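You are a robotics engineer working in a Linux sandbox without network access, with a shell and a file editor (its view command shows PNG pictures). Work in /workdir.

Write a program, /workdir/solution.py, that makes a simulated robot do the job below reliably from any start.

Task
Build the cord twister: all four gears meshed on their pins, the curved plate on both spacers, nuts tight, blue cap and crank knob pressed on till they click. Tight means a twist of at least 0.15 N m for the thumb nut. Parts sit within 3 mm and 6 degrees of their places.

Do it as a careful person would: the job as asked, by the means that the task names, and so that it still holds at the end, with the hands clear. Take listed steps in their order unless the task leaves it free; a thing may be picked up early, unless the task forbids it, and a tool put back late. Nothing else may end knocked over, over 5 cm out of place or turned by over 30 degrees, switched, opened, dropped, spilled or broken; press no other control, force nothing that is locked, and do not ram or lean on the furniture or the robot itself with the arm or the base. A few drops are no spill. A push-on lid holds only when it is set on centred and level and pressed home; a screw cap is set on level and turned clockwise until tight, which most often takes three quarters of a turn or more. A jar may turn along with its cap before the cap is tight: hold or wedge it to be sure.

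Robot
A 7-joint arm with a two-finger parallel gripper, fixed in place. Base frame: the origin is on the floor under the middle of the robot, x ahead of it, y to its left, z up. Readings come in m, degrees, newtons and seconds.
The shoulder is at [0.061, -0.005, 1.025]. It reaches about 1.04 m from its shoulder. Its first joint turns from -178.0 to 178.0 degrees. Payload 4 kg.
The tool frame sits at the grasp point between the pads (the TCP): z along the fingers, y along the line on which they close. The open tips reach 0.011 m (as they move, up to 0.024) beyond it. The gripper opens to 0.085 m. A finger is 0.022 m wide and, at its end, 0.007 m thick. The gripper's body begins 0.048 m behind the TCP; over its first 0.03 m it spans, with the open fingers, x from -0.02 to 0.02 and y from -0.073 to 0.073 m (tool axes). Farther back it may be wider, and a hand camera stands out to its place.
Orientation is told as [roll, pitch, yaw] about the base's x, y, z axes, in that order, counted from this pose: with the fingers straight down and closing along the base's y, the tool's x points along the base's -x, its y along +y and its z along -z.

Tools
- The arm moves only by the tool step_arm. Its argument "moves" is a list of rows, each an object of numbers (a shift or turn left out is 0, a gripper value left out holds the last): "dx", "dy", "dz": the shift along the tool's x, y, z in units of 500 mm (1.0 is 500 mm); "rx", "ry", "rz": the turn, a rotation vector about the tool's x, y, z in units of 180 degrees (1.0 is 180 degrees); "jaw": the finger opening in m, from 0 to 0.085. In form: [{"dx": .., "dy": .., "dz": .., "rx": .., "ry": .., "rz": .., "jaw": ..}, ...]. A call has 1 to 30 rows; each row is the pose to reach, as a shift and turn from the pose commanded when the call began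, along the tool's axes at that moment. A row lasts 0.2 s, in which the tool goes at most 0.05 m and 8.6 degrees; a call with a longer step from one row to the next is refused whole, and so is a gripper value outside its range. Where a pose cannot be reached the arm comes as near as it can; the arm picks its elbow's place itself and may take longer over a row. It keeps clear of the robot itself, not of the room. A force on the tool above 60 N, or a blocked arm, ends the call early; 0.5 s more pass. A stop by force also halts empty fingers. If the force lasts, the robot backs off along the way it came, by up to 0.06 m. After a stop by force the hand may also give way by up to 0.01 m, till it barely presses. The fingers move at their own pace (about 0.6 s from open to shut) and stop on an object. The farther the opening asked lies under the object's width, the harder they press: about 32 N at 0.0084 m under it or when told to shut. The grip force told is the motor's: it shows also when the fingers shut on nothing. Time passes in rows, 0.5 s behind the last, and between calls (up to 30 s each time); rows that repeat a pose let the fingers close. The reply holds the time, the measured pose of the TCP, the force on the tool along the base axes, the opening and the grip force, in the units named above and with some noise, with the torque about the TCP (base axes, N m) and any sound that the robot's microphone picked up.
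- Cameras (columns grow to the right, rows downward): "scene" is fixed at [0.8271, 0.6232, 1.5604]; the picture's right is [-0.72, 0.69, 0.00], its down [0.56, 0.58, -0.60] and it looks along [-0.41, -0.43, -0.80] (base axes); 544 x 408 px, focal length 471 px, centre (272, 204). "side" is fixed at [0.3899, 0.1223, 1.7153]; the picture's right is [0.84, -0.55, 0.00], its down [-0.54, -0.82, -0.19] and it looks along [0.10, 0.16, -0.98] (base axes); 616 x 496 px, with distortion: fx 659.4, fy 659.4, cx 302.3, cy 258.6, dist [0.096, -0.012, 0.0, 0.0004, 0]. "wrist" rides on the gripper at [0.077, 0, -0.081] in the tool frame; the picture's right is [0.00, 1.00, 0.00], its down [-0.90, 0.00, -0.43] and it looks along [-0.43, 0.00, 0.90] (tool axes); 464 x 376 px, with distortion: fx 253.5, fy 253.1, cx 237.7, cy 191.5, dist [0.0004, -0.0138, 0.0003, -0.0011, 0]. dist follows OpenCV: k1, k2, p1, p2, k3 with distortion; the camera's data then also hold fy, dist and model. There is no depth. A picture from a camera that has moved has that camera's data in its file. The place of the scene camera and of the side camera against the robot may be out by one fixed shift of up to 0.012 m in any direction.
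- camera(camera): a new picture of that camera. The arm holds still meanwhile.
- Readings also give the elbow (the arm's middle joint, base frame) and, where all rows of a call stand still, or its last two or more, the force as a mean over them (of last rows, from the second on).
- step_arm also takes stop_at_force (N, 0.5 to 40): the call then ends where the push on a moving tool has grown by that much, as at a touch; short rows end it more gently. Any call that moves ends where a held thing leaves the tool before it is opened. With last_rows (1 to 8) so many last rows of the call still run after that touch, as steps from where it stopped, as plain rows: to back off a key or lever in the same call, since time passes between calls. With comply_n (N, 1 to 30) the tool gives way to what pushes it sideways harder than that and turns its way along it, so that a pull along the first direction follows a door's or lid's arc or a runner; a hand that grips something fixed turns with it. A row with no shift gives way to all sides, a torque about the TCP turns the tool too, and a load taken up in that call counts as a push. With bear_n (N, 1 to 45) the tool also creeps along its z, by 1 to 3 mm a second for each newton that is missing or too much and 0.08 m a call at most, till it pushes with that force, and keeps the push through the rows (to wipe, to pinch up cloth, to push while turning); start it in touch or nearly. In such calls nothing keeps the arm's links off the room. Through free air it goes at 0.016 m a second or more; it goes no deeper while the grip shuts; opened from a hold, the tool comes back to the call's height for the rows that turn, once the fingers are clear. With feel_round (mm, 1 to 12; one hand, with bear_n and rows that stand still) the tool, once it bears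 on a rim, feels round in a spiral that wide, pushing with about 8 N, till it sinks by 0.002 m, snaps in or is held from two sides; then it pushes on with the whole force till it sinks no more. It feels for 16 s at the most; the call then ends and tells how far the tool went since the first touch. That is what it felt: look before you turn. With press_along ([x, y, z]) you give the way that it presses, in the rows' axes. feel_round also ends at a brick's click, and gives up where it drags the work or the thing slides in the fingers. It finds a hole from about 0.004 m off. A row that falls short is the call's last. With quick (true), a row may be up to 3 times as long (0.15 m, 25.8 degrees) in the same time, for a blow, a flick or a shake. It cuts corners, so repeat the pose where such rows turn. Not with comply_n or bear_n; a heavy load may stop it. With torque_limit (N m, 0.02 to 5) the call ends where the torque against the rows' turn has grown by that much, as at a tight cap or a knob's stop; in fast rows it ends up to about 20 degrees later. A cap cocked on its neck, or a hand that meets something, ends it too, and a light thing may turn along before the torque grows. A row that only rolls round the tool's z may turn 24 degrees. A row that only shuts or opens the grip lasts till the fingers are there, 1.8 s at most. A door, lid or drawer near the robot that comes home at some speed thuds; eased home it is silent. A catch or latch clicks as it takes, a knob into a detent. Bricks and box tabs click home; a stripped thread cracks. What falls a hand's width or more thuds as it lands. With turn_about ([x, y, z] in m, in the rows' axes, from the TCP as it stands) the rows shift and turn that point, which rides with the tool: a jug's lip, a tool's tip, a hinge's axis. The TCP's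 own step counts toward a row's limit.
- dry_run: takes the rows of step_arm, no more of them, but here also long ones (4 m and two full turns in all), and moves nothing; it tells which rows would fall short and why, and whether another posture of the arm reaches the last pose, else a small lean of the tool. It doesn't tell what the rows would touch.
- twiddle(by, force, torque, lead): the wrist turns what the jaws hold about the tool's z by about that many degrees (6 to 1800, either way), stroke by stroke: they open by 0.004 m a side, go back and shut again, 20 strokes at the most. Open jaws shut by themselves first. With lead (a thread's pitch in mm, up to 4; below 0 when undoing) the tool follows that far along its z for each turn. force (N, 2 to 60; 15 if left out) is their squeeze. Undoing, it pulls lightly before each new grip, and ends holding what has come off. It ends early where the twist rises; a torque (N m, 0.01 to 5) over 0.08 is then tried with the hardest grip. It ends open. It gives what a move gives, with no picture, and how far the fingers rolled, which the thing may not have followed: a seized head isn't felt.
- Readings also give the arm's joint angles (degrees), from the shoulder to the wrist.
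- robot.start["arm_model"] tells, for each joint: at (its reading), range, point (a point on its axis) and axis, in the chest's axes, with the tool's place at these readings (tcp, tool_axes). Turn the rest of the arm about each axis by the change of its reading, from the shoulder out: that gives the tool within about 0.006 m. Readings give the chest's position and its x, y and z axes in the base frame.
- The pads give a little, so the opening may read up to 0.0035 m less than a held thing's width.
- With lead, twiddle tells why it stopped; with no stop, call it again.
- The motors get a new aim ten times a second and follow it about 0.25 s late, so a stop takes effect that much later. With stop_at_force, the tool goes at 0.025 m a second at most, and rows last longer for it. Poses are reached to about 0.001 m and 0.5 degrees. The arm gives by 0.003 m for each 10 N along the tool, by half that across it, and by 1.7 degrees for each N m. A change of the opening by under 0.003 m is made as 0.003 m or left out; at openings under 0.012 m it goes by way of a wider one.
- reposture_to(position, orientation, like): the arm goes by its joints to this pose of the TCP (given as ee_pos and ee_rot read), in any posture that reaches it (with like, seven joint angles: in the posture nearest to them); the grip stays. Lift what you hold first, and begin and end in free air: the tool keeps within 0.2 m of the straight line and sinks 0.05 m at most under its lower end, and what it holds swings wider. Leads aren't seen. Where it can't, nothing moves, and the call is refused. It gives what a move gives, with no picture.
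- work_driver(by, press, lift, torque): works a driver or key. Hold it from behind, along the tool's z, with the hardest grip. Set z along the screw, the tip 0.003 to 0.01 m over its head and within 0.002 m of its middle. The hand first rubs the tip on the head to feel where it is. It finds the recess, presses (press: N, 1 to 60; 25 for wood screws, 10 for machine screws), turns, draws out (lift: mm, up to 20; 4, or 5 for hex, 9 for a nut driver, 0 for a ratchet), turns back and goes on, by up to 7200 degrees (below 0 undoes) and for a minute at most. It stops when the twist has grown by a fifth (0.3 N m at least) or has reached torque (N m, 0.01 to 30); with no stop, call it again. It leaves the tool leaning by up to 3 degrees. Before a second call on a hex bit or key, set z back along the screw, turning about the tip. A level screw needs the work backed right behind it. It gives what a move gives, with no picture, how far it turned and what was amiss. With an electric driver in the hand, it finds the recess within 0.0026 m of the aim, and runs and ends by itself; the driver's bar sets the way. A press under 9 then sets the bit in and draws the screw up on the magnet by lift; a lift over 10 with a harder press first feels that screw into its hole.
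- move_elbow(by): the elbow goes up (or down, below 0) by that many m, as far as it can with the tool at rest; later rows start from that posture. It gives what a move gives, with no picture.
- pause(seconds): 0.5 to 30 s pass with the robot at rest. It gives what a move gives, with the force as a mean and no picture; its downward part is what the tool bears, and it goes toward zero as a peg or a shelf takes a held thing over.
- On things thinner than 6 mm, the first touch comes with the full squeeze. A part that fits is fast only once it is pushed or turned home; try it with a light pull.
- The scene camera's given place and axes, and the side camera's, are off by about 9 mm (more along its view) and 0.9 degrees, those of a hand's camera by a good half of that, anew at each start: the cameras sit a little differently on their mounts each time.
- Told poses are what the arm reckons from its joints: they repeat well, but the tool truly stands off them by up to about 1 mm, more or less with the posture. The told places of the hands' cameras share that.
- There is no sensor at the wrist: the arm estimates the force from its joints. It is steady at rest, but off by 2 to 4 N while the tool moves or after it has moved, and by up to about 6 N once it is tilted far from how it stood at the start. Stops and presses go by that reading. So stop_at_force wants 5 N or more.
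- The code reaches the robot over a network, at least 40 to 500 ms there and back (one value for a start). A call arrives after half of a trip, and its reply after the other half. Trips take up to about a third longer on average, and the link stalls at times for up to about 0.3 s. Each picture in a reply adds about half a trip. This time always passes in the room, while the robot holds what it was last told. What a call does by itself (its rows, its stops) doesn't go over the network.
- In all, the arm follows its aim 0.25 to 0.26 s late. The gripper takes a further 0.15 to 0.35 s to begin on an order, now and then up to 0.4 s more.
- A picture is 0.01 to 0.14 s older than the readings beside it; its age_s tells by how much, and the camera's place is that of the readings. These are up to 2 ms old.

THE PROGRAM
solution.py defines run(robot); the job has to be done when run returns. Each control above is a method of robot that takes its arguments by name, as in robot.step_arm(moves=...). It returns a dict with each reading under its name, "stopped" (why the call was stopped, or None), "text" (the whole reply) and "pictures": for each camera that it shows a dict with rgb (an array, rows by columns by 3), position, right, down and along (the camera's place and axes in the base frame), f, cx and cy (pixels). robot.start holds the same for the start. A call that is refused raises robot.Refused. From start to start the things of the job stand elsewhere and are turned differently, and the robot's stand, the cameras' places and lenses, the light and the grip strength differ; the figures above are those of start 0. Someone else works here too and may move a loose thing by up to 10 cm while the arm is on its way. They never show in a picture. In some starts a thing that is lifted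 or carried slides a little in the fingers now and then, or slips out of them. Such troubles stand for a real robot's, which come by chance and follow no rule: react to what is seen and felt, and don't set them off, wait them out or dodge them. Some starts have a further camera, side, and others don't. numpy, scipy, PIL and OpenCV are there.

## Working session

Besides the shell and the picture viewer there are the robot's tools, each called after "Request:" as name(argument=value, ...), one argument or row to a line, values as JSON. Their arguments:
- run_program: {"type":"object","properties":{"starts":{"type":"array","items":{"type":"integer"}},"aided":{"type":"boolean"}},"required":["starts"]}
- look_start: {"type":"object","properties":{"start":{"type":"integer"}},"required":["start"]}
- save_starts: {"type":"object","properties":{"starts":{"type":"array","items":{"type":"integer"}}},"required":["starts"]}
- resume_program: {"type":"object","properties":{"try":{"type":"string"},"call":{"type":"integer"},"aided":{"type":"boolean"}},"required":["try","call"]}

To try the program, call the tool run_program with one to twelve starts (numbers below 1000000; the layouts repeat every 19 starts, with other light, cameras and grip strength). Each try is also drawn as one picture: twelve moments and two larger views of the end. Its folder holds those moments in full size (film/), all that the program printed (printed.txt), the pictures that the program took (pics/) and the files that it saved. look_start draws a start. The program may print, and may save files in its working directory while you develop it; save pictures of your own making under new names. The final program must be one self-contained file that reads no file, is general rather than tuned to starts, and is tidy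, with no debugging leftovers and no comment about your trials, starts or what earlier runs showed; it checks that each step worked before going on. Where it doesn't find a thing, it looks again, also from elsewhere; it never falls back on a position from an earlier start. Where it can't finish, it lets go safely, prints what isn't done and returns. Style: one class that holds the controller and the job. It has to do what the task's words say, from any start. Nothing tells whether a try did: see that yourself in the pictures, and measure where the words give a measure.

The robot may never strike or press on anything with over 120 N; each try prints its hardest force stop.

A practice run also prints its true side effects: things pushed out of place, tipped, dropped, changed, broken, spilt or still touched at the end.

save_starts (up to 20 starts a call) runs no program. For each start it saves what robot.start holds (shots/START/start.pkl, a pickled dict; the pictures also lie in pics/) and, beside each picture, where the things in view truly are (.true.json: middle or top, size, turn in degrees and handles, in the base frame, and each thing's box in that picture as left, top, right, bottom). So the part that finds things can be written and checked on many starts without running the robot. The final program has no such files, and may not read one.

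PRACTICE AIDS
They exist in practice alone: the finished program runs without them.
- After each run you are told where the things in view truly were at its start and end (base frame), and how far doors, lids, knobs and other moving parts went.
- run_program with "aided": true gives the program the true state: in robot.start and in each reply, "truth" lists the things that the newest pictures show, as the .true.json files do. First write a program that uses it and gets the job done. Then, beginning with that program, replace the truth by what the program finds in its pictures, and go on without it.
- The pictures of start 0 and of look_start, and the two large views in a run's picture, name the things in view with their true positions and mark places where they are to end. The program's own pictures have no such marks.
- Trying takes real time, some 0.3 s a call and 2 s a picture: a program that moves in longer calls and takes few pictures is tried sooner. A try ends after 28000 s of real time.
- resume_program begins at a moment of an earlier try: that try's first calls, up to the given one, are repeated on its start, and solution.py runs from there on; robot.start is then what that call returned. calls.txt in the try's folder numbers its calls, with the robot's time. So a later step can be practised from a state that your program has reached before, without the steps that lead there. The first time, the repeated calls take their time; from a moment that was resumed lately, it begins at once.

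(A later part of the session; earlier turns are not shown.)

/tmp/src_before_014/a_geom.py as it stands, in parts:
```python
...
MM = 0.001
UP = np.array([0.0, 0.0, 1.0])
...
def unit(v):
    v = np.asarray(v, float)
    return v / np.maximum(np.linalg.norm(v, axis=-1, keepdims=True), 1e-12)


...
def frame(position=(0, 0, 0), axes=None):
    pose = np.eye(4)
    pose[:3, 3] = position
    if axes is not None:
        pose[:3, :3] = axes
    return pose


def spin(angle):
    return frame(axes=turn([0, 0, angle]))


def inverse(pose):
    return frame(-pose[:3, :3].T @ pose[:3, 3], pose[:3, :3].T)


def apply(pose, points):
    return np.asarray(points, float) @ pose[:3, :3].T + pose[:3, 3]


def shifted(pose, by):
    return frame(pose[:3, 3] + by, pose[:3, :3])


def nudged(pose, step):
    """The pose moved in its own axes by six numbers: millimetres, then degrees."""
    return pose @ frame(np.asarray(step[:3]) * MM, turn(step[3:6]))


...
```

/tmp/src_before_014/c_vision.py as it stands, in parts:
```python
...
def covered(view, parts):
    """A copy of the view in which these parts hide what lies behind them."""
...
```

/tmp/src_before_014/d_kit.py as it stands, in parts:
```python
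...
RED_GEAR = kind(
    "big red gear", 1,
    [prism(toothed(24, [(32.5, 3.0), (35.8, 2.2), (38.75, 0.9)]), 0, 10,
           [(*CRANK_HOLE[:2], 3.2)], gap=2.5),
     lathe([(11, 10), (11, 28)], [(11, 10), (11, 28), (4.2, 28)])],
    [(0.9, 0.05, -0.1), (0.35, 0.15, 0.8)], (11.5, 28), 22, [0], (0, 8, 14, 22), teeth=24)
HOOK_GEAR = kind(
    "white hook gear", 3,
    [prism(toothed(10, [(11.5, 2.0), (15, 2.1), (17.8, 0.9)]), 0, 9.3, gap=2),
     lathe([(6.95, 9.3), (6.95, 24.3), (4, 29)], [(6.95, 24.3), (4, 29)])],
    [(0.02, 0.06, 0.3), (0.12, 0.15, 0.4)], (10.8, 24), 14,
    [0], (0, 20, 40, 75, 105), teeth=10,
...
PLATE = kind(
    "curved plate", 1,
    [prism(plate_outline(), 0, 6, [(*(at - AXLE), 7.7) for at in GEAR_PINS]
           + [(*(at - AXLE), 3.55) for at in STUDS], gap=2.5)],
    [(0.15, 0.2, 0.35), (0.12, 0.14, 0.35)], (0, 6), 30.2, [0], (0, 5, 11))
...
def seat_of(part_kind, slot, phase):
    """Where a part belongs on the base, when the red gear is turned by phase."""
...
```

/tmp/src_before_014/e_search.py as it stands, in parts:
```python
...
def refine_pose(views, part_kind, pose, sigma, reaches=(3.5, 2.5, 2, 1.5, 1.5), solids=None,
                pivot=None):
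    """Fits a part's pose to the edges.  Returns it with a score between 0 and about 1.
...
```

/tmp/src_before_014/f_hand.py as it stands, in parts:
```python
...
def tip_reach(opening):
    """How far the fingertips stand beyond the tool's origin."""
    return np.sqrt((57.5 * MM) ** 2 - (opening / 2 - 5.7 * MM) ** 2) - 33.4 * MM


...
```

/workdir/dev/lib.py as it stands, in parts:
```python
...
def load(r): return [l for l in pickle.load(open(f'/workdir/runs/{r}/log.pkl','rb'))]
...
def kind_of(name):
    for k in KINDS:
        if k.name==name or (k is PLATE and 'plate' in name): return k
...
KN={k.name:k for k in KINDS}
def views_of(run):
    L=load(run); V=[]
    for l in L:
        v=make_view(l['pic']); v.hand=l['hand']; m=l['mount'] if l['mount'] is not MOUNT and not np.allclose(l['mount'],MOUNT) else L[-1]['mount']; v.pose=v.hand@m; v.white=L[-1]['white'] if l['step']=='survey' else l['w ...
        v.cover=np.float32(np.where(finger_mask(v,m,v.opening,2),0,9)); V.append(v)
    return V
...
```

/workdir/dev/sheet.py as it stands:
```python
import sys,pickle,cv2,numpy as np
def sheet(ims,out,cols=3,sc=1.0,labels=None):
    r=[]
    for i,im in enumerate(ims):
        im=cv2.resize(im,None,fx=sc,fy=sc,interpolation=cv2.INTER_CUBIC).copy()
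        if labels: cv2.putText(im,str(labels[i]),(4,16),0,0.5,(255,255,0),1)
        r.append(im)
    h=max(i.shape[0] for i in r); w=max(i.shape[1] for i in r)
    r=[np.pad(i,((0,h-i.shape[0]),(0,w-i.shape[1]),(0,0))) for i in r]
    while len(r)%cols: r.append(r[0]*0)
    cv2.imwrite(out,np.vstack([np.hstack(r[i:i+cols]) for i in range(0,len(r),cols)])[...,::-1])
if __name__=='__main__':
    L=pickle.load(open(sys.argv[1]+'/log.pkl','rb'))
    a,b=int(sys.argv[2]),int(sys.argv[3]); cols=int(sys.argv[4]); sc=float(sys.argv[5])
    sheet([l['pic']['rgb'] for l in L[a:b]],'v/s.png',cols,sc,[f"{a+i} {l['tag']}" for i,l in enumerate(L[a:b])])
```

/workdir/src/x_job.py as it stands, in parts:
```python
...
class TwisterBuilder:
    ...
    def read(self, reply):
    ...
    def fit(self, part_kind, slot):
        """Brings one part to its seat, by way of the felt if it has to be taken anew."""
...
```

View /workdir/v/a.png

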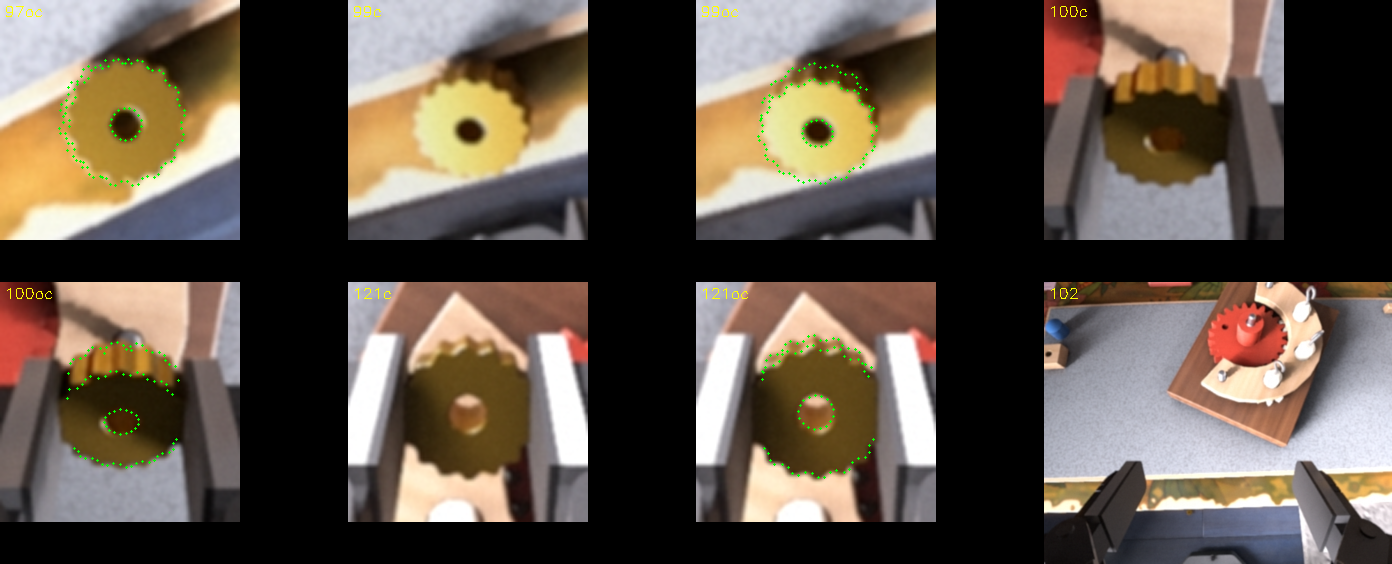

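```bash
cd /workdir && export OMP_NUM_THREADS=1; cat > dev/s3.py <<'EOF'
import glob,re,sys,numpy as np
S={}
for f in sorted(sum([glob.glob(f'/workdir/runs/{p}_start*/log.txt') for p in sys.argv[1:]],[])):
    kind=None
    for l in open(f):
        m=re.search(r'==== STEP (.*) \d real',l)
        if m: kind=m[1]
        m=re.search(r'HOLD p(\d+) ([-\d.]+) slid ([-\d.]+) (SLID)? *\[(.*?)\] \[(.*?)\] err \[(.*?)\] tilt (\d+)/(\S+)',l)
        if m:
            v=lambda s:np.array([float(x) for x in s.split()]); e=v(m[7])
            S.setdefault(kind,[]).append((np.hypot(*e[:2]),e[2]))
            if m[4] or np.hypot(*e[:2])>1.6 or abs(e[2])>2: print(f.split('/')[-2][2:],kind[-6:],'p'+m[1],m[2],m[3],m[4],v(m[5]),v(m[6]),'err',e,m[8],m[9])
for k,v in S.items(): v=np.array(v); print(k,len(v),'xy',np.percentile(v[:,0],[50,90]).round(1),'z',np.percentile(v[:,1],[10,50,90]).round(1))
EOF
python3 dev/s3.py 012 016
```

```text
2_start114 spacer p55 0.91 0.85 None [-0.2 -0.   0.1] [0.2 0.6 0. ] err [ 1.3 -1.2 -1.4] 0 1
2_start114 ub cap p95 0.61 0.63 SLID [-1.6 -0.   1.9] [0.1 0.3 0. ] err [-0.5 -1.4 -3. ] 0 0
2_start115 k gear p31 0.54 0.46 None [-0.2  0.1 -0.1] [-0.4  0.  -0.4] err [ 1.5 -1.1 -0.6] 0 0
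2_start115 k gear p39 0.55 0.47 None [-0.   0.1 -0. ] [-0.1 -0.6  0.4] err [ 1.6 -0.9 -0.4] 1 0
2_start115 k gear p47 0.52 0.47 None [-0.1  0.1  0.2] [-0.4 -0.8 -0.5] err [ 1.7 -1.   0.8] 1 1
2_start115 spacer p63 0.98 0.90 None [-0.5  0.  -0.3] [ 0.1  0.1 -0. ] err [ 1.3 -1.  -1.3] 0 0
2_start115  plate p71 0.68 0.60 None [-1.   0.7 -0.7] [ 0.3  0.3 -1.2] err [ 1.4 -1.8 -1.6] 1 1
2_start115 mb nut p84 0.69 0.64 None [-0.3  0.  -0.2] [-0.1  0.6 -0.2] err [ 0.9 -0.8 -2.7] 1 0
2_start115 mb nut p114 0.70 0.65 None [0.4 0.2 0.4] [-0.1  0.4 -0.4] err [ 1.5 -1.3 -0.3] 0 1
2_start115 ub cap p127 0.80 0.76 None [-0.2  0.1 -0.3] [-0.1  0.   0. ] err [ 0.1 -0.3 -2.2] 0 1
2_start115 k knob p152 0.77 0.71 None [-0.3  0.2 -0.2] [0.4 0.2 0.6] err [ 0.7 -1.7 -0.5] 91 90
2_start115 k knob p157 0.63 0.58 None [-0.1 -0.1  0.6] [ 0.2 -3.5 -0.4] err [ 2.4 -0.4  0. ] 4 5
2_start118 k gear p39 0.68 0.62 None [0.1 0.1 0.4] [ 0.5 -0.3  0.9] err [ 1.3 -1.  -0.4] 0 3
2_start120 ub cap p100 0.58 0.72 SLID [-0.3  0.   2. ] [ 1.1  1.5 -1.2] err [ 0.4 -2.7 -0.5] 2 2
2_start124 d gear p23 0.85 0.77 None [0.6 0.1 0.2] [ 0.1  0.2 -0.4] err [ 1.2 -1.3 -0.9] 0 0
2_start124 k gear p31 0.76 0.70 None [0.4 0.3 0.1] [-0.3 -0.4 -0.9] err [ 0.4 -1.8 -0.6] 1 1
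2_start124 k gear p39 0.53 0.46 None [0.4 0.2 0.2] [ 0.  -0.3  0.1] err [ 0.8 -1.7 -0.9] 0 0
2_start124 k gear p47 0.45 0.49 SLID [ 3.  -0.5 -0.6] [4.1 6.8 5. ] err [ 0.5  0.5 -0.9] 7 4
2_start124 mb nut p79 0.76 0.69 None [-0.2  0.2 -0.1] [ 0.4  0.  -0. ] err [ 0.1 -2.3 -1.9] 0 1
2_start124 ub cap p95 0.74 0.70 None [-0.5  0.2 -0.1] [-0.3  0.6  0. ] err [ 0.1 -1.9 -1.5] 1 1
2_start125 k knob p119 0.31 0.31 SLID [ 1.3  0.5 -0.3] [-0.7 -6.9  0.4] err [ 0.7 -0.8 -0.1] 7 1
2_start127 spacer p84 0.85 0.79 None [0.4 0.2 0.1] [-0.1  0.4  0.1] err [ 1.4 -1.2 -2. ] 90 90
2_start127 spacer p89 0.87 0.79 None [0.4 0.2 0.1] [-0.  -0.6  0.4] err [ 1.8 -0.3 -1. ] 91 89
2_start128 ub cap p95 0.69 0.72 SLID [-1.1  0.1  2.4] [-0.   0.4  0. ] err [-0.8 -0.9 -2.2] 0 0
6_start190 mb nut p110 0.55 0.53 None [0.2 0.1 0.2] [0.2 1.5 0.2] err [ 1.6 -0.1  2. ] 2 1
6_start191 k gear p31 0.73 0.66 None [0.6 0.  0.3] [-0.2  0.1  0. ] err [-0.9  1.5 -0.1] 0 1
6_start191 k gear p39 0.47 0.39 None [0.  0.1 0.2] [-0.2 -0.5  0.8] err [-1.5  1.4 -0. ] 1 0
6_start191 spacer p55 0.86 0.83 None [-0.2 -0.1  0.1] [ 0.6 -0.2  0.2] err [-1.4  1.6  0.3] 1 0
6_start191 mb nut p79 0.68 0.63 None [-0.3  0.1  0. ] [-0.2 -0.3 -0.7] err [ 0.1  1.9 -0.3] 1 1
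6_start191 mb nut p84 0.44 0.38 None [0.2 0.4 0.2] [-0.   0.9  0. ] err [-1.3  1.1 -0.4] 1 1
6_start191 k knob p121 0.69 0.61 None [ 0.4 -0.  -0.1] [0.  0.9 0. ] err [-1.6  1.3  0.2] 89 89
6_start194  plate p87 0.25 0.47 SLID [-2.8  0.5 -0.3] [ 0.3 -0.2 -2.7] err [-0.6 -0.8  0.3] 0 0
6_start205 k gear p55 0.65 0.57 None [ 0.3 -0.2  0.1] [-0.1  0.6  0.1] err [-0.7  0.   2.3] 1 1
6_start205 spacer p79 0.61 0.63 SLID [-2.4 -0.3  2.3] [ 0.1 -0.4 -0.1] err [ 1.   0.5 -1.7] 0 0
6_start205 mb nut p100 0.30 0.54 SLID [-1.9 -0.3  4.8] [0.5 6.5 0. ] err [-0.5  2.6 -3.4] 7 6
6_start205 mb nut p121 0.38 0.29 None [-0.6 -0.1 -0.3] [ 0.3 -0.4  0.2] err [ 0.8 -0.7 -2.9] 0 0
6_start206 mb nut p91 0.56 0.63 SLID [-4.7 -0.1  5. ] [ 0.1 -0.4  0.2] err [-1.1  0.4 -3.8] 0 3
6_start206 ub cap p103 0.77 0.77 SLID [-1.5 -0.1  2. ] [ 0. -0. -0.] err [-1.3  0.  -2.3] 0 1
6_start208 mb nut p129 0.67 0.64 None [-0.   0.1  0.1] [-0.1  0.9 -0.3] err [ 0.4  0.8 -2.4] 1 1
6_start208 k knob p154 0.58 0.61 SLID [ 2.1  0.2 -2.6] [-0.1  0.8 -0.2] err [ 2.9 -0.3  1.6] 91 90
big red gear 24 xy [0.7 1.3] z [-0.9 -0.1  1. ]
white hook gear 73 xy [0.7 1.6] z [-0.6  0.3  1.3]
black spacer 55 xy [0.8 1.5] z [-1.4 -0.1  0.7]
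curved plate 24 xy [0.7 1.1] z [-0.9 -0.4  0.4]
thumb nut 54 xy [0.9 1.6] z [-1.9 -0.4  0.6]
blue hub cap 25 xy [0.9 1.4] z [-2.2 -0.5  0.6]
crank knob 38 xy [0.8 1.6] z [-0.4  0.2  1.2]
```

```bash
cd /workdir && export OMP_NUM_THREADS=1; cat > dev/h1.py <<'EOF'
# collects the in-hand pictures
exec(open('/workdir/dev/lib.py').read())
out=[]
for r in sorted(sum([glob.glob(f'/workdir/runs/{p}_start*') for p in sys.argv[1:]],[])):
    run=r.split('/')[-1]; V=views_of(run); last=None
    for i,v in enumerate(V):
        l=v.l
        if l['tag'] in('start_on','set_down') and l['held'] and 'found' in l and V[i-1].l['tag']=='last_look_at':
            K=KN[l['held'][0]]; T=[t for t in l['truth'] or [] if 'centre' in t and kind_of(t['name']) is K]
            if not T: continue
            c=apply(l['found'][1],K.middle); t=min(T,key=lambda t:np.linalg.norm(c-t['centre']))
            built=[Record(kind=KN[n],pose=l['base']@seat_of(KN[n],s,l['phase'])) for n,s in l['fitted']]; w=covered(v,built)
            out.append(dict(run=run,i=i,K=K.name,hold=l['held'][1],width=l['held'][2],t=t,v={**vars(w),'l':None,'rgb':w.rgb.astype(np.uint8),'cover':w.cover.astype(np.float16)}))
pickle.dump(out,open('/workdir/dev/holds.pkl','wb')); print(len(out))
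EOF
python3 dev/h1.py 012 016
cat > dev/h2.py <<'EOF'
exec(open('/workdir/dev/lib.py').read())
def old(view,K,hold,width):
    solids=K.rough; pivot = view.hand @ frame((tip_reach(width) - 6 * MM) * UP)
    spins = {RED_GEAR.name: (0, -3, 3, -6, 6), HOOK_GEAR.name: (0, -7, 7)}.get(K.name, [0])
    pose, score = max((refine_pose([view], K, view.hand @ hold @ spin(a),(0.5, 0.5, 0.4, 1.5, 1.5, 2), solids=solids, pivot=pivot) for a in spins), key=lambda fit: fit[1])
    fits = [(pose, score)]; down = -pivot[2, :3]
    for drop, x, tip in product((0, 3, 6), (0, -3, 3), (0, -10, 10)):
        start = nudged(pivot, [*(drop * down + [x, 0, 0]), 0, tip, 0]) @ inverse(pivot) @ pose
        slid, score = refine_pose([view], K, start, (2, 0.5, 2, 1, 6, 1),(5, 3.5, 2.5, 2, 1.5, 1.5), solids, pivot)
        fits.append((slid, score - 0.08))
    return max(fits, key=lambda fit: fit[1])
def new(view,K,hold,width):
    solids=K.rough; pivot = view.hand @ frame((tip_reach(width) - 6 * MM) * UP)
    spins = {RED_GEAR.name: (0, -3, 3, -6, 6), HOOK_GEAR.name: (0, -7, 7)}.get(K.name, [0])
    pose, score = max((refine_pose([view], K, view.hand @ hold @ spin(a),(0.5, 0.5, 0.3, 1.5, 1.5, 2), solids=solids, pivot=pivot) for a in spins), key=lambda fit: fit[1])
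    fits = [(pose, score)]; y=pivot[:3,1]; x=unit(np.cross(y,-UP)); pivot=frame(pivot[:3,3],np.c_[x,y,np.cross(x,y)])
    slides=[((x,0,0),(2,.5,.2),.08) for x in (-3,0,3)]+[((0,0,d),(.2,.5,2),.08) for d in (3,6,9)]
    for (shift,sigma,doubt), tip in product(slides, (0, -10, 10)):
        start = nudged(pivot, [*shift, 0, tip, 0]) @ inverse(pivot) @ pose
        slid, score = refine_pose([view], K, start, (*sigma, 1, 6, 1),(5, 3.5, 2.5, 2, 1.5, 1.5), solids, pivot)
        fits.append((slid, score - doubt))
    return max(fits, key=lambda fit: fit[1])
E=pickle.load(open('/workdir/dev/holds.pkl','rb')); mode=sys.argv[1]; step=int(sys.argv[2]); S={}
for e in E[::step]:
    e=Record(**e); K=KN[e.K]; v=Record(**e.v); v.rgb=np.float32(v.rgb); v.cover=np.float32(v.cover); hold=e.hold
    if mode=='drop': hold=inverse(v.hand)@shifted(v.hand@hold,.005*UP)
    if mode=='x': hold=frame([.003,0,0])@hold
    if mode=='tip': p=frame((tip_reach(e.width)-.006)*UP); hold=nudged(p,[0,0,0,0,8,0])@inverse(p)@hold
    R=[]
    for f in (old,new):
        P,sc=f(v,K,hold,e.width); er=(apply(P,[0,.0254,.003] if K is PLATE else [0,0,K.top/2])-e.t['centre'])*1e3; R.append(er); S.setdefault(K.name,[]).append((np.hypot(*er[:2]),abs(er[2])))
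    if np.linalg.norm(R[0]-R[1])>1 and mode=='real': print(e.run,e.i,K.name,*R)
for k,v in S.items(): v=np.array(v); print(mode,k,len(v)//2,*['%s xy %s z %s'%(n,np.percentile(v[j::2,0],[50,90,100]).round(1),np.percentile(v[j::2,1],[50,90,100]).round(1)) for j,n in enumerate(('old','new'))])
EOF
time python3 dev/h2.py real 1
```

```text
138
016_start191 96 thumb nut [-1.25  0.83 -0.72] [-0.77  0.1  -3.65]
016_start205 79 black spacer [ 0.96  0.51 -1.68] [  2.53   0.34 -12.86]
016_start205 100 thumb nut [-0.51  2.57 -3.41] [ 0.32  0.35 -0.42]
016_start206 91 thumb nut [-1.07  0.44 -3.81] [1.94 1.26 1.91]
016_start206 103 blue hub cap [-1.32  0.03 -2.26] [-0.25  0.86 -0.29]
016_start208 154 crank knob [ 2.86 -0.27  1.64] [0.08 0.22 0.41]
real big red gear 12 old xy [0.6 1.  1.2] z [0.3 1.5 1.6] new xy [0.6 1.  1.2] z [0.3 1.4 1.7]
real white hook gear 36 old xy [0.6 1.2 2. ] z [0.6 1.6 2.3] new xy [0.6 1.2 2. ] z [0.7 1.7 2.3]
real black spacer 26 old xy [0.7 1.1 2.1] z [0.5 1.3 2. ] new xy [0.7 1.1 2.5] z [ 0.5  1.3 12.9]
real curved plate 11 old xy [0.8 1.  1.1] z [0.5 0.9 1.2] new xy [0.8 1.  1.1] z [0.5 0.9 1.2]
real thumb nut 26 old xy [0.9 1.7 2.6] z [0.5 2.6 3.8] new xy [0.8 1.7 2.3] z [0.4 2.3 3.6]
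real blue hub cap 12 old xy [0.9 1.3 1.3] z [0.7 1.  2.3] new xy [0.8 1.1 1.3] z [0.6 0.9 1. ]
real crank knob 15 old xy [0.7 1.8 2.9] z [0.4 1.7 2. ] new xy [0.8 1.3 2.1] z [0.4 1.4 2.2]
real	0m50.610s
user	0m50.446s
sys	0m0.144s
```

```bash
cd /workdir; ls; wc -l src/*.py; ls runs 2>/dev/null | tail -30; ls dev
```

```text
__pycache__
dev
mont.py
pics
runs
shots
solution.py
src
start0
tr.py
v
    96 src/a_geom.py
   124 src/b_shape.py
   120 src/c_vision.py
   124 src/d_kit.py
   138 src/e_search.py
   123 src/f_hand.py
    36 src/g_board.py
   179 src/h_relief.py
   141 src/i_spots.py
   305 src/j_plan.py
   728 src/x_job.py
  2114 total
012_start128
013_start0
013_start114
013_start122
013_start133
013_start141
013_start152
013_start160
013_start8
014_start8
015_start0
015_start114
015_start122
015_start133
015_start141
015_start152
015_start160
015_start8
016_start190
016_start191
016_start192
016_start194
016_start196
016_start197
016_start198
016_start199
016_start205
016_start206
016_start207
016_start208
cal_0.npz
cal_1.npz
cal_10.npz
cal_11.npz
cal_12.npz
cal_13.npz
cal_14.npz
cal_15.npz
cal_16.npz
cal_17.npz
cal_18.npz
cal_2.npz
cal_3.npz
cal_4.npz
cal_5.npz
cal_6.npz
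cal_7.npz
cal_8.npz
cal_9.npz
col_0.npz
col_1.npz
col_10.npz
col_11.npz
col_12.npz
col_13.npz
col_14.npz
col_15.npz
col_16.npz
col_17.npz
col_18.npz
col_2.npz
col_3.npz
col_4.npz
col_5.npz
col_6.npz
col_7.npz
col_8.npz
col_9.npz
core0.py
crop1.py
det_0.pkl
det_1.pkl
det_10.pkl
det_11.pkl
det_12.pkl
det_13.pkl
det_14.pkl
det_15.pkl
det_16.pkl
det_17.pkl
det_18.pkl
det_2.pkl
det_3.pkl
det_4.pkl
det_5.pkl
det_6.pkl
det_7.pkl
det_8.pkl
det_9.pkl
ed.py
exp_knob.py
fake.py
h1.py
h2.py
hl.sh
holds.pkl
k1.py
k2.py
k3.py
k4.py
k5.py
k6.py
lg.sh
lib.py
loc_011_start1.pkl
loc_011_start12.pkl
loc_011_start3.pkl
loc_011_start5.pkl
loc_012_start114.pkl
loc_012_start122.pkl
loc_012_start123.pkl
loc_012_start125.pkl
loc_012_start127.pkl
m1.py
m2.py
m3.py
map_0.npz
map_1.npz
map_10.npz
map_11.npz
map_12.npz
map_13.npz
map_14.npz
map_15.npz
map_16.npz
map_17.npz
map_18.npz
map_2.npz
map_3.npz
map_4.npz
map_5.npz
map_6.npz
map_7.npz
map_8.npz
map_9.npz
mk.sh
pv.py
s1.py
s2.py
s3.py
scene_012_start114_100.pkl
scene_012_start114_168.pkl
scene_012_start115_132.pkl
scene_012_start122_121.pkl
scene_012_start122_157.pkl
scene_012_start123_117.pkl
scene_013_start0_20.pkl
scene_013_start114_20.pkl
scene_013_start122_20.pkl
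scene_013_start122_37.pkl
scene_013_start133_20.pkl
scene_013_start141_20.pkl
scene_013_start141_37.pkl
scene_013_start152_20.pkl
scene_013_start152_36.pkl
scene_013_start160_20.pkl
scene_013_start160_37.pkl
scene_013_start8_20.pkl
scene_013_start8_37.pkl
scene_015_start152_20.pkl
scene_015_start152_36.pkl
scene_015_start152_52.pkl
scene_015_start152_68.pkl
sheet.py
t1.py
t10.py
t11.py
t2.py
t3.py
t4.py
t5.py
t6.py
t7.py
t8.py
t9.py
u1.py
u10.py
u11.py
u12.py
u13.py
u14.py
u2.py
u3.py
u4.py
u5.py
u6.py
u7.py
u8.py
u9.py
w1.py
w2.py
w3.py
wrap.py
x0.npy
x1.npy
x_005_start1.npy
x_005_start13.npy
x_005_start15.npy
x_005_start17.npy
x_005_start18.npy
x_005_start5.npy
```

```bash
cd /workdir; sed -n 1,420p src/x_job.py
```

```text
# ---------------------------------------------------------------- the controller and the job

STEPS = [(part_kind, slot) for part_kind in KINDS for slot in range(part_kind.count)]
ENTRY = {RED_GEAR.name: 36.6, HOOK_GEAR.name: 15.4, SPACER.name: 30, PLATE.name: 33,
         NUT.name: 10, CAP.name: 8, KNOB.name: 9}
FASTENED = (NUT.name, CAP.name, KNOB.name)
NUT_TORQUE = 0.25
ATTEMPTS = 7
SURE = 2.0


class TwisterBuilder:
    """Moves the arm, keeps track of the parts and builds the twister.

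    A step that goes wrong raises RuntimeError; the builder then frees its hand, looks at the
    table anew and tries that step again.
    """

    def __init__(self, robot):
        self.robot = robot
        joints = robot.start["arm_model"]["point"]
        self.shoulder = (np.array(robot.start["chest position"])
                         + np.r_[joints[0][:2], joints[1][2]] @ np.array(robot.start["chest axes"]))
        self.mount, self.offsets, self.white = MOUNT, [], np.full(3, 170, np.float32)
        self.table = self.board = self.base = self.heights = self.held = None
        self.loose, self.fitted, self.phase = [], [], -90.0
        self.todo, self.attempt, self.clicks = list(STEPS), 0, 0
        self.read(robot.start)

    # ------------------------------------------------------------ moving

    def read(self, reply):
        self.reply, self.opening = reply, reply["grip_width"]
        axes = Rotation.from_euler("xyz", reply["ee_rot"], degrees=True).as_matrix() @ TOOL_DOWN
        self.tcp = frame(reply["ee_pos"], axes)
        self.clicks += any(line.startswith("heard") and ("snap" in line or "click" in line)
                           for line in reply["text"].splitlines())
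        if self.held and (self.opening < 0.4 * self.held.width or "left the tool" in reply["text"]):
            name, self.held = self.held.kind.name, None
            raise RuntimeError(f"the {name} slipped out of the fingers")

    def follow(self, poses, jaw=None, **options):
        rows = [row(inverse(self.tcp) @ pose) for pose in poses]
        if jaw is not None:
            rows[0]["jaw"] = float(np.clip(jaw, 0, WIDEST))
        self.read(self.robot.step_arm(moves=rows, **options))

    def shift(self, *steps, **options):
        """Rows that shift the tool's aim by so many millimetres along the base's axes."""
        self.follow([shifted(self.tcp, np.array(step) * MM) for step in steps], **options)

    def set_jaw(self, opening):
        self.follow([self.tcp], opening)

    def miss(self, goal):
        """How far the tool is from a pose; a degree counts as a millimetre."""
        error = inverse(goal) @ self.tcp
        return max(np.linalg.norm(error[:3, 3]), np.linalg.norm(turn_vector(error)) * MM)

    def go(self, goal, jaw=None, stride=45 * MM, settle=0, **options):
        """Goes straight to a pose.  Tells whether nothing stopped the tool."""
        for _ in range(5):
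            poses = route(self.tcp, goal, self.shoulder, stride) + [goal] * settle
            self.follow(poses[:24], jaw, **options)
            if self.reply["stopped"] or len(poses) <= 24:
                break
        return not self.reply["stopped"]

    def go_freely(self, goal, jaw=None, **options):
        if not self.go(goal, jaw, **options):
            raise RuntimeError("the hand was stopped on its way")

    def reposture(self, goal, joints):
        angles = Rotation.from_matrix(goal[:3, :3] @ TOOL_DOWN).as_euler("xyz", degrees=True)
        try:
            self.read(self.robot.reposture_to(position=goal[:3, 3].tolist(),
                                              orientation=angles.tolist(), like=joints.tolist()))
        except self.robot.Refused:
            self.go_freely(goal)

    def outline(self, opening):
        """Points on the hand and on what it holds, in the tool's frame."""
        held = [apply(self.held.hold, self.held.kind.skin[::5])] if self.held else []
        return np.vstack([finger_points(self.opening), finger_points(opening), BULK, *held])

    def raised(self, pose, points, height):
        """The pose, lifted until these points of the hand are so high over the table."""
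        lowest = apply(pose, points)[:, 2].min() - self.table[2, 3]
        return shifted(pose, max(height - lowest, 0) * UP)

    def travel(self, goal, jaw=None):
        """Goes up, across and down to a pose in free air; by the joints where rows would
        strain the wrist."""
        points, room = self.outline(self.opening if jaw is None else jaw), self.room()
        strain, joints = postures(np.array([self.tcp] + route(self.tcp, goal, self.shoulder)),
                                  self.shoulder)
        wrist = np.r_[[self.reply["joint angles"]], joints][:, 4:]
        by_joints = np.abs(np.diff(wrist, axis=0)).max() > 75 or strain[1:].max() > 2
        lowest, margin = (0.17, 0.07) if by_joints else (0.07, 0.02)
        for height in np.arange(lowest, 0.25, 0.01):
            up, over = (self.raised(pose, points, height) for pose in (self.tcp, goal))
            path = np.array([up] + route(up, over, self.shoulder, 12 * MM))
            if headroom(path, points, room.to_map, room.wide)[0].min() > margin:
                break
        if self.miss(up) > 3 * MM:
            self.go_freely(up)
        if by_joints:
            self.reposture(over, joints[-1])
        if not by_joints or jaw is not None:
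            self.go_freely(over, jaw)
        if self.miss(goal) > 2 * MM:
            self.go_freely(goal, stride=30 * MM)
        if self.miss(goal) > 8 * MM:
            raise RuntimeError("the arm couldn't get there")

    def rise(self, height):
        """Lifts the hand straight up, till all of it is so high over the table."""
        self.go(self.raised(self.tcp, self.outline(self.opening), height), stride=30 * MM)

    # ------------------------------------------------------------ looking

    def look(self):
        view = make_view(self.robot.camera(camera="wrist")["pictures"]["wrist"])
        view.opening = self.opening
        self.offsets.append((view.told @ inverse(MOUNT))[:3, 3] - self.tcp[:3, 3])
        return self.aligned(view)

    def aligned(self, view):
        """The view with its place, its blind spots and its white as they are known by now."""
        view.hand = shifted(view.told @ inverse(MOUNT), -np.median(self.offsets, 0))
        view.pose, view.white = view.hand @ self.mount, self.white
        view.cover = np.float32(np.where(finger_mask(view, self.mount, view.opening, 2), 0, 9))
        return view

    def along_board(self):
        """The easier of the two yaws that put the hand's x along the board."""
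        yaw, easy = heading(self.table[:3, 0]), heading(self.table[:3, 3] - self.shoulder) + 180
        return easy + wrap(yaw - easy, 180)

    def sweep(self, across=0.04, distance=0.28):
        """Pictures from a row of places along the board."""
        views = []
        for x in np.linspace(0.36, -0.36, 13):
            goal = viewpoint(apply(self.table, [x, across, 0]), distance, self.along_board(), 12,
                             self.shoulder)
            if views or self.heights is None:
                self.go_freely(goal, WIDEST)
            else:
                self.travel(goal, WIDEST)
            views.append(self.look())
        return views

    def board_guesses(self):
        """Where the board may be, by the fixed cameras first and then by looking round."""
        views = [make_view(picture) for picture in self.robot.start["pictures"].values()]
        guesses = [spot_board(view, self.shoulder) for view in views]
        yield from (pose for pose, score in sorted(guesses, key=lambda g: -g[1]) if score > 0.25)
        for bearing in (40, 0, -40, 80, -80):
            goal = viewpoint(self.shoulder + 0.55 * direction(bearing) - 0.25 * UP, 0.45,
                             bearing + 180, 12, self.shoulder)
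            self.reposture(goal, postures(goal[None], self.shoulder)[1][0])
            pose, score = spot_board(self.look(), self.shoulder)
            if score > 0.25:
                yield pose

    def find_the_work(self):
        """Finds the table and the base, and the camera's true place on the hand."""
        for self.table in self.board_guesses():
            goal = viewpoint(apply(self.table, [-0.035, 0, 0]), 0.34, self.along_board(), 12,
                             self.shoulder)
            self.reposture(goal, postures(goal[None], self.shoulder)[1][0])
            pair = [self.look()]
            self.go_freely(shifted(goal, 0.07 * self.table[:3, 0]), WIDEST)
            pair.append(self.look())
            points = stereo_points(*pair, self.table[2, 3] - 0.08, self.table[2, 3] + 0.13)
            if len(points) < 1000:
                continue
            self.table[2, 3] = table_level(points)
            views = self.sweep()
            base, score = find_base(self.measure(views[3:10]), self.table)
            if score > 0.5 and self.calibrate(pair + views, base):
                views = [self.aligned(view) for view in views]
                self.table[2, 3] = self.base[2, 3] - BASE_HEIGHT - BOARD_HEIGHT
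                self.heights = self.measure(views)
                self.board = find_board(views, self.heights, self.table)
                self.take_stock(views)
                return
        raise RuntimeError("the twister's base wasn't found")

    def calibrate(self, views, base):
        easy = heading(base[:3, 3] - self.shoulder) + 180
        aside = np.copysign(80, wrap(self.along_board() - easy))
        turned = []
        for yaw, lean in ((aside, -12), (0, 0), (-aside, 25), (-aside, -12)):
            target = base[:3, 3] + (0.03 if lean <= 0 else 0) * direction(easy + yaw)
            self.go_freely(viewpoint(target, 0.19, easy + yaw, lean, self.shoulder))
            turned.append(self.look())
        corners = apply(base, np.c_[box_outline(*BASE_SIZE), np.zeros(4)])
        alike = [view for view in map(self.aligned, views)
                 if in_sight(view, project(view, corners)).all()]
        if not alike:
            return False
        mount, base, share = calibrate(alike, [self.aligned(view) for view in turned], base)
        if share > 0.3:
            self.mount, self.base = mount, base
        return share > 0.3

    def measure(self, views):
        return merged_heights([stereo_map(a, b, self.table) for a, b in zip(views, views[1:])])

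    def survey(self):
        """Looks at the whole table anew; later attempts look from elsewhere."""
        across, distance = ((0.07, 0.31), (0.04, 0.28), (-0.03, 0.25))[self.attempt % 3]
        views = self.sweep(across, distance)
        self.heights = self.measure(views)
        self.find_base_again(views)
        self.take_stock(views)

    def find_base_again(self, views):
        if self.refit(best_views(views, self.base[:3, 3])):
            return
        on_board = within(self.board, BOARD_SIZE, apply(self.table, MAP_GRID), 0.03)
        filled = (self.heights > BOARD_HEIGHT + BASE_HEIGHT - 7 * MM) & on_board
        pose, _ = find_rectangle(filled, BASE_SIZE, range(0, 180, 2))
        if pose is not None:
            pose = shifted(self.table @ pose, (BOARD_HEIGHT + BASE_HEIGHT) * UP)
            flipped = pose[:3, 0] @ self.base[:3, 0] < 0
            if self.refit(best_views(views, pose[:3, 3]), pose @ spin(180 * flipped), 4):
                return
        raise RuntimeError("the twister's base isn't to be seen")

    def take_stock(self, views):
        """Lists what may be the parts that are still to be fitted, the likeliest first."""
        ground, points = self.ground(), apply(self.table, MAP_GRID)
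        measured = np.nan_to_num(self.heights)
        level = np.clip(measured - MM, ground + 7 * MM, ground + 25 * MM)
        colours = median_map(colours_at(views, points + level[..., None] * UP))
        felt = (within(self.board, BOARD_SIZE, points, -0.01)
                & (np.abs(measured - BOARD_HEIGHT) < 3 * MM))
        self.white = np.nanmedian(colours[felt], 0)
        views = [self.aligned(view) for view in views]
        built = relief_of(self.table, self.built(), ground)
        rise = measured - np.where(built > BOARD_HEIGHT + MM, cv2.dilate(built, disc(1)), built)
        outside = (np.abs(apply(inverse(self.board), points)[..., :2]) - BOARD_SIZE / 2).max(-1)
        doubt = np.clip((outside - 0.09) * 8, 0, 0.4)
        found, site = [], self.site()
        for part_kind in KINDS:
            wanted = self.wanted(part_kind)
            alike = likeness(colours, self.white, part_kind)
            spots = likely_spots(part_kind, alike, rise, doubt, wanted + 2) if wanted else []
            for merit, spot, rotation in spots:
                seeing = best_views(views, apply(self.table, spot + 0.01 * UP))
                if merit > 0.15 and len(seeing) > 1:
                    part = identify(seeing, part_kind, spot, self.table[:3, :3] @ rotation,
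                                    site, 12 * MM)
                    part.merit = merit + part.score
                    found.append(part)
        self.loose = []
        for part in sorted(found, key=lambda part: -part.merit):
            if part.merit > 0.55 and not any(overlap(part, other) for other in self.loose):
                self.loose.append(part)

    def close_views(self, point, lean=12):
        """Three pictures of a point from near by, which also renew the heights round it."""
        easy, room = heading(point - self.shoulder) + 180, self.room()
        fingers = finger_points(WIDEST) + 20 * MM * UP
        choices = []
        for distance, yaw in product((0.17, 0.21, 0.26), (0, 45, -45, 90, -90)):
            middle = viewpoint(point, distance, easy + yaw, lean, self.shoulder)
            poses = np.array([middle @ frame([0, y * MM, 0]) for y in (-45, 0, 45)])
            choices.append((hand_cost(poses, fingers, room).max() + 10 * distance + abs(yaw) / 200,
                            -distance, poses))
        views = []
        for pose in min(choices, key=lambda choice: choice[:2])[2]:
            if views:
                self.go_freely(pose)
            else:
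                self.travel(pose, WIDEST)
            views.append(self.look())
        layers = [stereo_map(a, b, self.table) for a, b in zip(views, views[1:])]
        near = np.linalg.norm((apply(self.table, MAP_GRID) - point)[..., :2], axis=2) < 0.09
        self.heights = np.where(near, merged_heights(layers + [self.heights]), self.heights)
        return views

    def refit(self, views, base=None, slack=1):
        """Fits the base and the red gear's turn to the views.  Tells whether the base is there."""
        base = self.base if base is None else base
        parts = self.built(base)[1:]
        held = [[Record(kind=self.held.kind, pose=view.hand @ self.held.hold)] if self.held else []
                for view in views]
        bare = [covered(view, parts + extra) for view, extra in zip(views, held)]
        geared = [covered(view, parts[1:] + extra) for view, extra in zip(views, held) if parts]

        def layout(x):
            placed = nudged(base, x)
            gear = placed @ seat_of(RED_GEAR, 0, self.phase + x[6])
            return ([(view, BASE_SOLIDS, inverse(view.pose) @ placed) for view in bare]
                    + [(view, RED_GEAR.solids, inverse(view.pose) @ gear) for view in geared])

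        sigma = [1.5 * slack, 1.5 * slack, 0.3, 0.1, 0.1, slack, 5]
        reaches = (12, 10, 8, 6, 5, 3.5, 2.5, 2, 1.5, 1.5)[0 if slack > 1 else 4:]
        values, shares = fit_edges(layout, np.zeros(7), sigma, reaches) if views else (0, [np.nan])
        self.last_shares = shares
        if np.isnan(shares).all() or np.nanmean(shares) < 0.36:
            return False
        self.base, self.phase = nudged(base, values), self.phase + values[6]
        return True

    # ------------------------------------------------------------ what is where

    def wanted(self, part_kind):
        return part_kind.count - sum(part.kind is part_kind for part in self.fitted)

    def seat(self, part):
        return self.base @ seat_of(part.kind, part.slot, self.phase)

    def built(self, base=None):
        """The base's pins and the parts on them."""
        base = self.base if base is None else base
        return [Record(kind=PINS, pose=base)] + [
            Record(kind=part.kind, pose=base @ seat_of(part.kind, part.slot, self.phase))
            for part in self.fitted]

    def likely(self, part_kind):
        return [part for part in self.loose if part.kind is part_kind][:self.wanted(part_kind)]

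    def ground(self):
        return ground_of(self.table, self.board, self.base)

    def site(self):
        return Record(table=self.table, heights=self.heights,
                      ground=relief_of(self.table, self.built()[1:], self.ground()))

    def relief(self, without=None, least=0.0):
        """The heights of all that stands on the table, but for one part and for unknown things
        lower than least."""
        parts = self.built() + sum(map(self.likely, KINDS), [])
        others = relief_of(self.table, [part for part in parts if part is not without], self.ground())
        known = relief_of(self.table, [without] if without else [], others)
        clutter = clutter_of(self.heights, known)
        return np.maximum(others, clutter * (clutter > least))

    def room(self, without=None):
        return make_room(self.table, self.relief(without), self.shoulder)

    def forget(self, part):
        """Takes a part off the list and off the map; whatever it rested on stays."""
        self.loose = [other for other in self.loose if other is not part]
        under = cv2.dilate(relief_of(self.table, [part]), disc(3))
        bottom = float(apply(inverse(self.table) @ part.pose, part.kind.skin)[:, 2].min())
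        self.heights = np.where((under > 0) & (self.heights < under + 6 * MM),
                                np.fmin(self.heights, np.maximum(self.ground(), bottom)),
                                self.heights)

    def note(self, part):
        """Puts a part that is known for sure at the head of the list."""
        part.merit = SURE
        self.loose = [part] + [other for other in self.loose
                               if other is not part and not overlap(part, other)]

    # ------------------------------------------------------------ taking and setting down

    def locate(self, part):
        """Looks closely at a part and renews its pose.  Tells whether it is there."""
        middle = apply(part.pose, part.kind.middle)
        views = self.close_views(middle)
        spot, site = apply(inverse(self.table), middle), self.site()
        found = identify(views, part.kind, spot, part.pose[:3, :3], site, 10 * MM)
        if found.score < 0.6:
            wider = identify(views, part.kind, spot, part.pose[:3, :3], site, 24 * MM)
            found = max(found, wider, key=lambda fit: fit.score)
        self.last_found = found, views
        there = found.score > max(0.54 - 0.04 * self.attempt - 0.06 * (part.merit >= SURE), 0.4)
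        if there:
            part.pose = found.pose
            self.note(part)
        return there

    def plan_for(self, part, slot):
        """The next move of a part: to its seat, to the felt, or out of a tight spot.  Failing
        these, the fingers may go closer to things and feel their way."""
        room, place = self.room(part), self.base @ seat_of(part.kind, slot, self.phase)
        spots = free_spots(self.table, self.board, room.bare, part.kind)
        move = plan_move(part, place, room, spots)
        if not move or move.way == "stage" and move.cost > 5:
            move = plan_drag(part, room, self.heights) or move
        snug = make_room(self.table, self.relief(part, 14 * MM), self.shoulder, 0)
        return move or plan_move(part, place, snug, spots)

    def choose(self, part_kind, slot):
        """Finds a part of this kind that can be moved, and how."""
        unfound = self.wanted(part_kind)
        for part in [part for part in self.loose if part.kind is part_kind]:
            if not unfound or not any(part is other for other in self.loose):
                continue
            if not self.locate(part):
                self.loose = [other for other in self.loose if other is not part]
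                if part.merit > 1:
                    raise RuntimeError(f"the {part_kind.name} isn't where it was")
                continue
            unfound -= 1
            move = self.plan_for(part, slot)
            if move:
                part.pose = move.start
                return part, move
        raise RuntimeError(f"no {part_kind.name} was found that can be taken")

    def last_look_at(self, part):
        """The part's pose as the hand sees it from where it is, unless something hides it."""
        middle = apply(inverse(self.table) @ part.pose, part.kind.middle)
        others = Record(skin=relief_points(self.relief(part), middle, middle[2] + 12 * MM))
        view = covered(self.look(), [Record(kind=others, pose=self.table)])
        core = apply(inverse(view.pose) @ part.pose, part.kind.core)
        self.last_pre = view, part.pose, -1
        if in_sight(view, pixels(view, core), core[:, 2]).mean() < 0.5:
            return part.pose
        spinning = 3 if part.kind.teeth or tilt_of(part.pose) > 10 or part.kind is PLATE else 0.01
        pose, score = refine_pose([view], part.kind, part.pose, (2, 2, 0.2, 0.01, 0.01, spinning),
```

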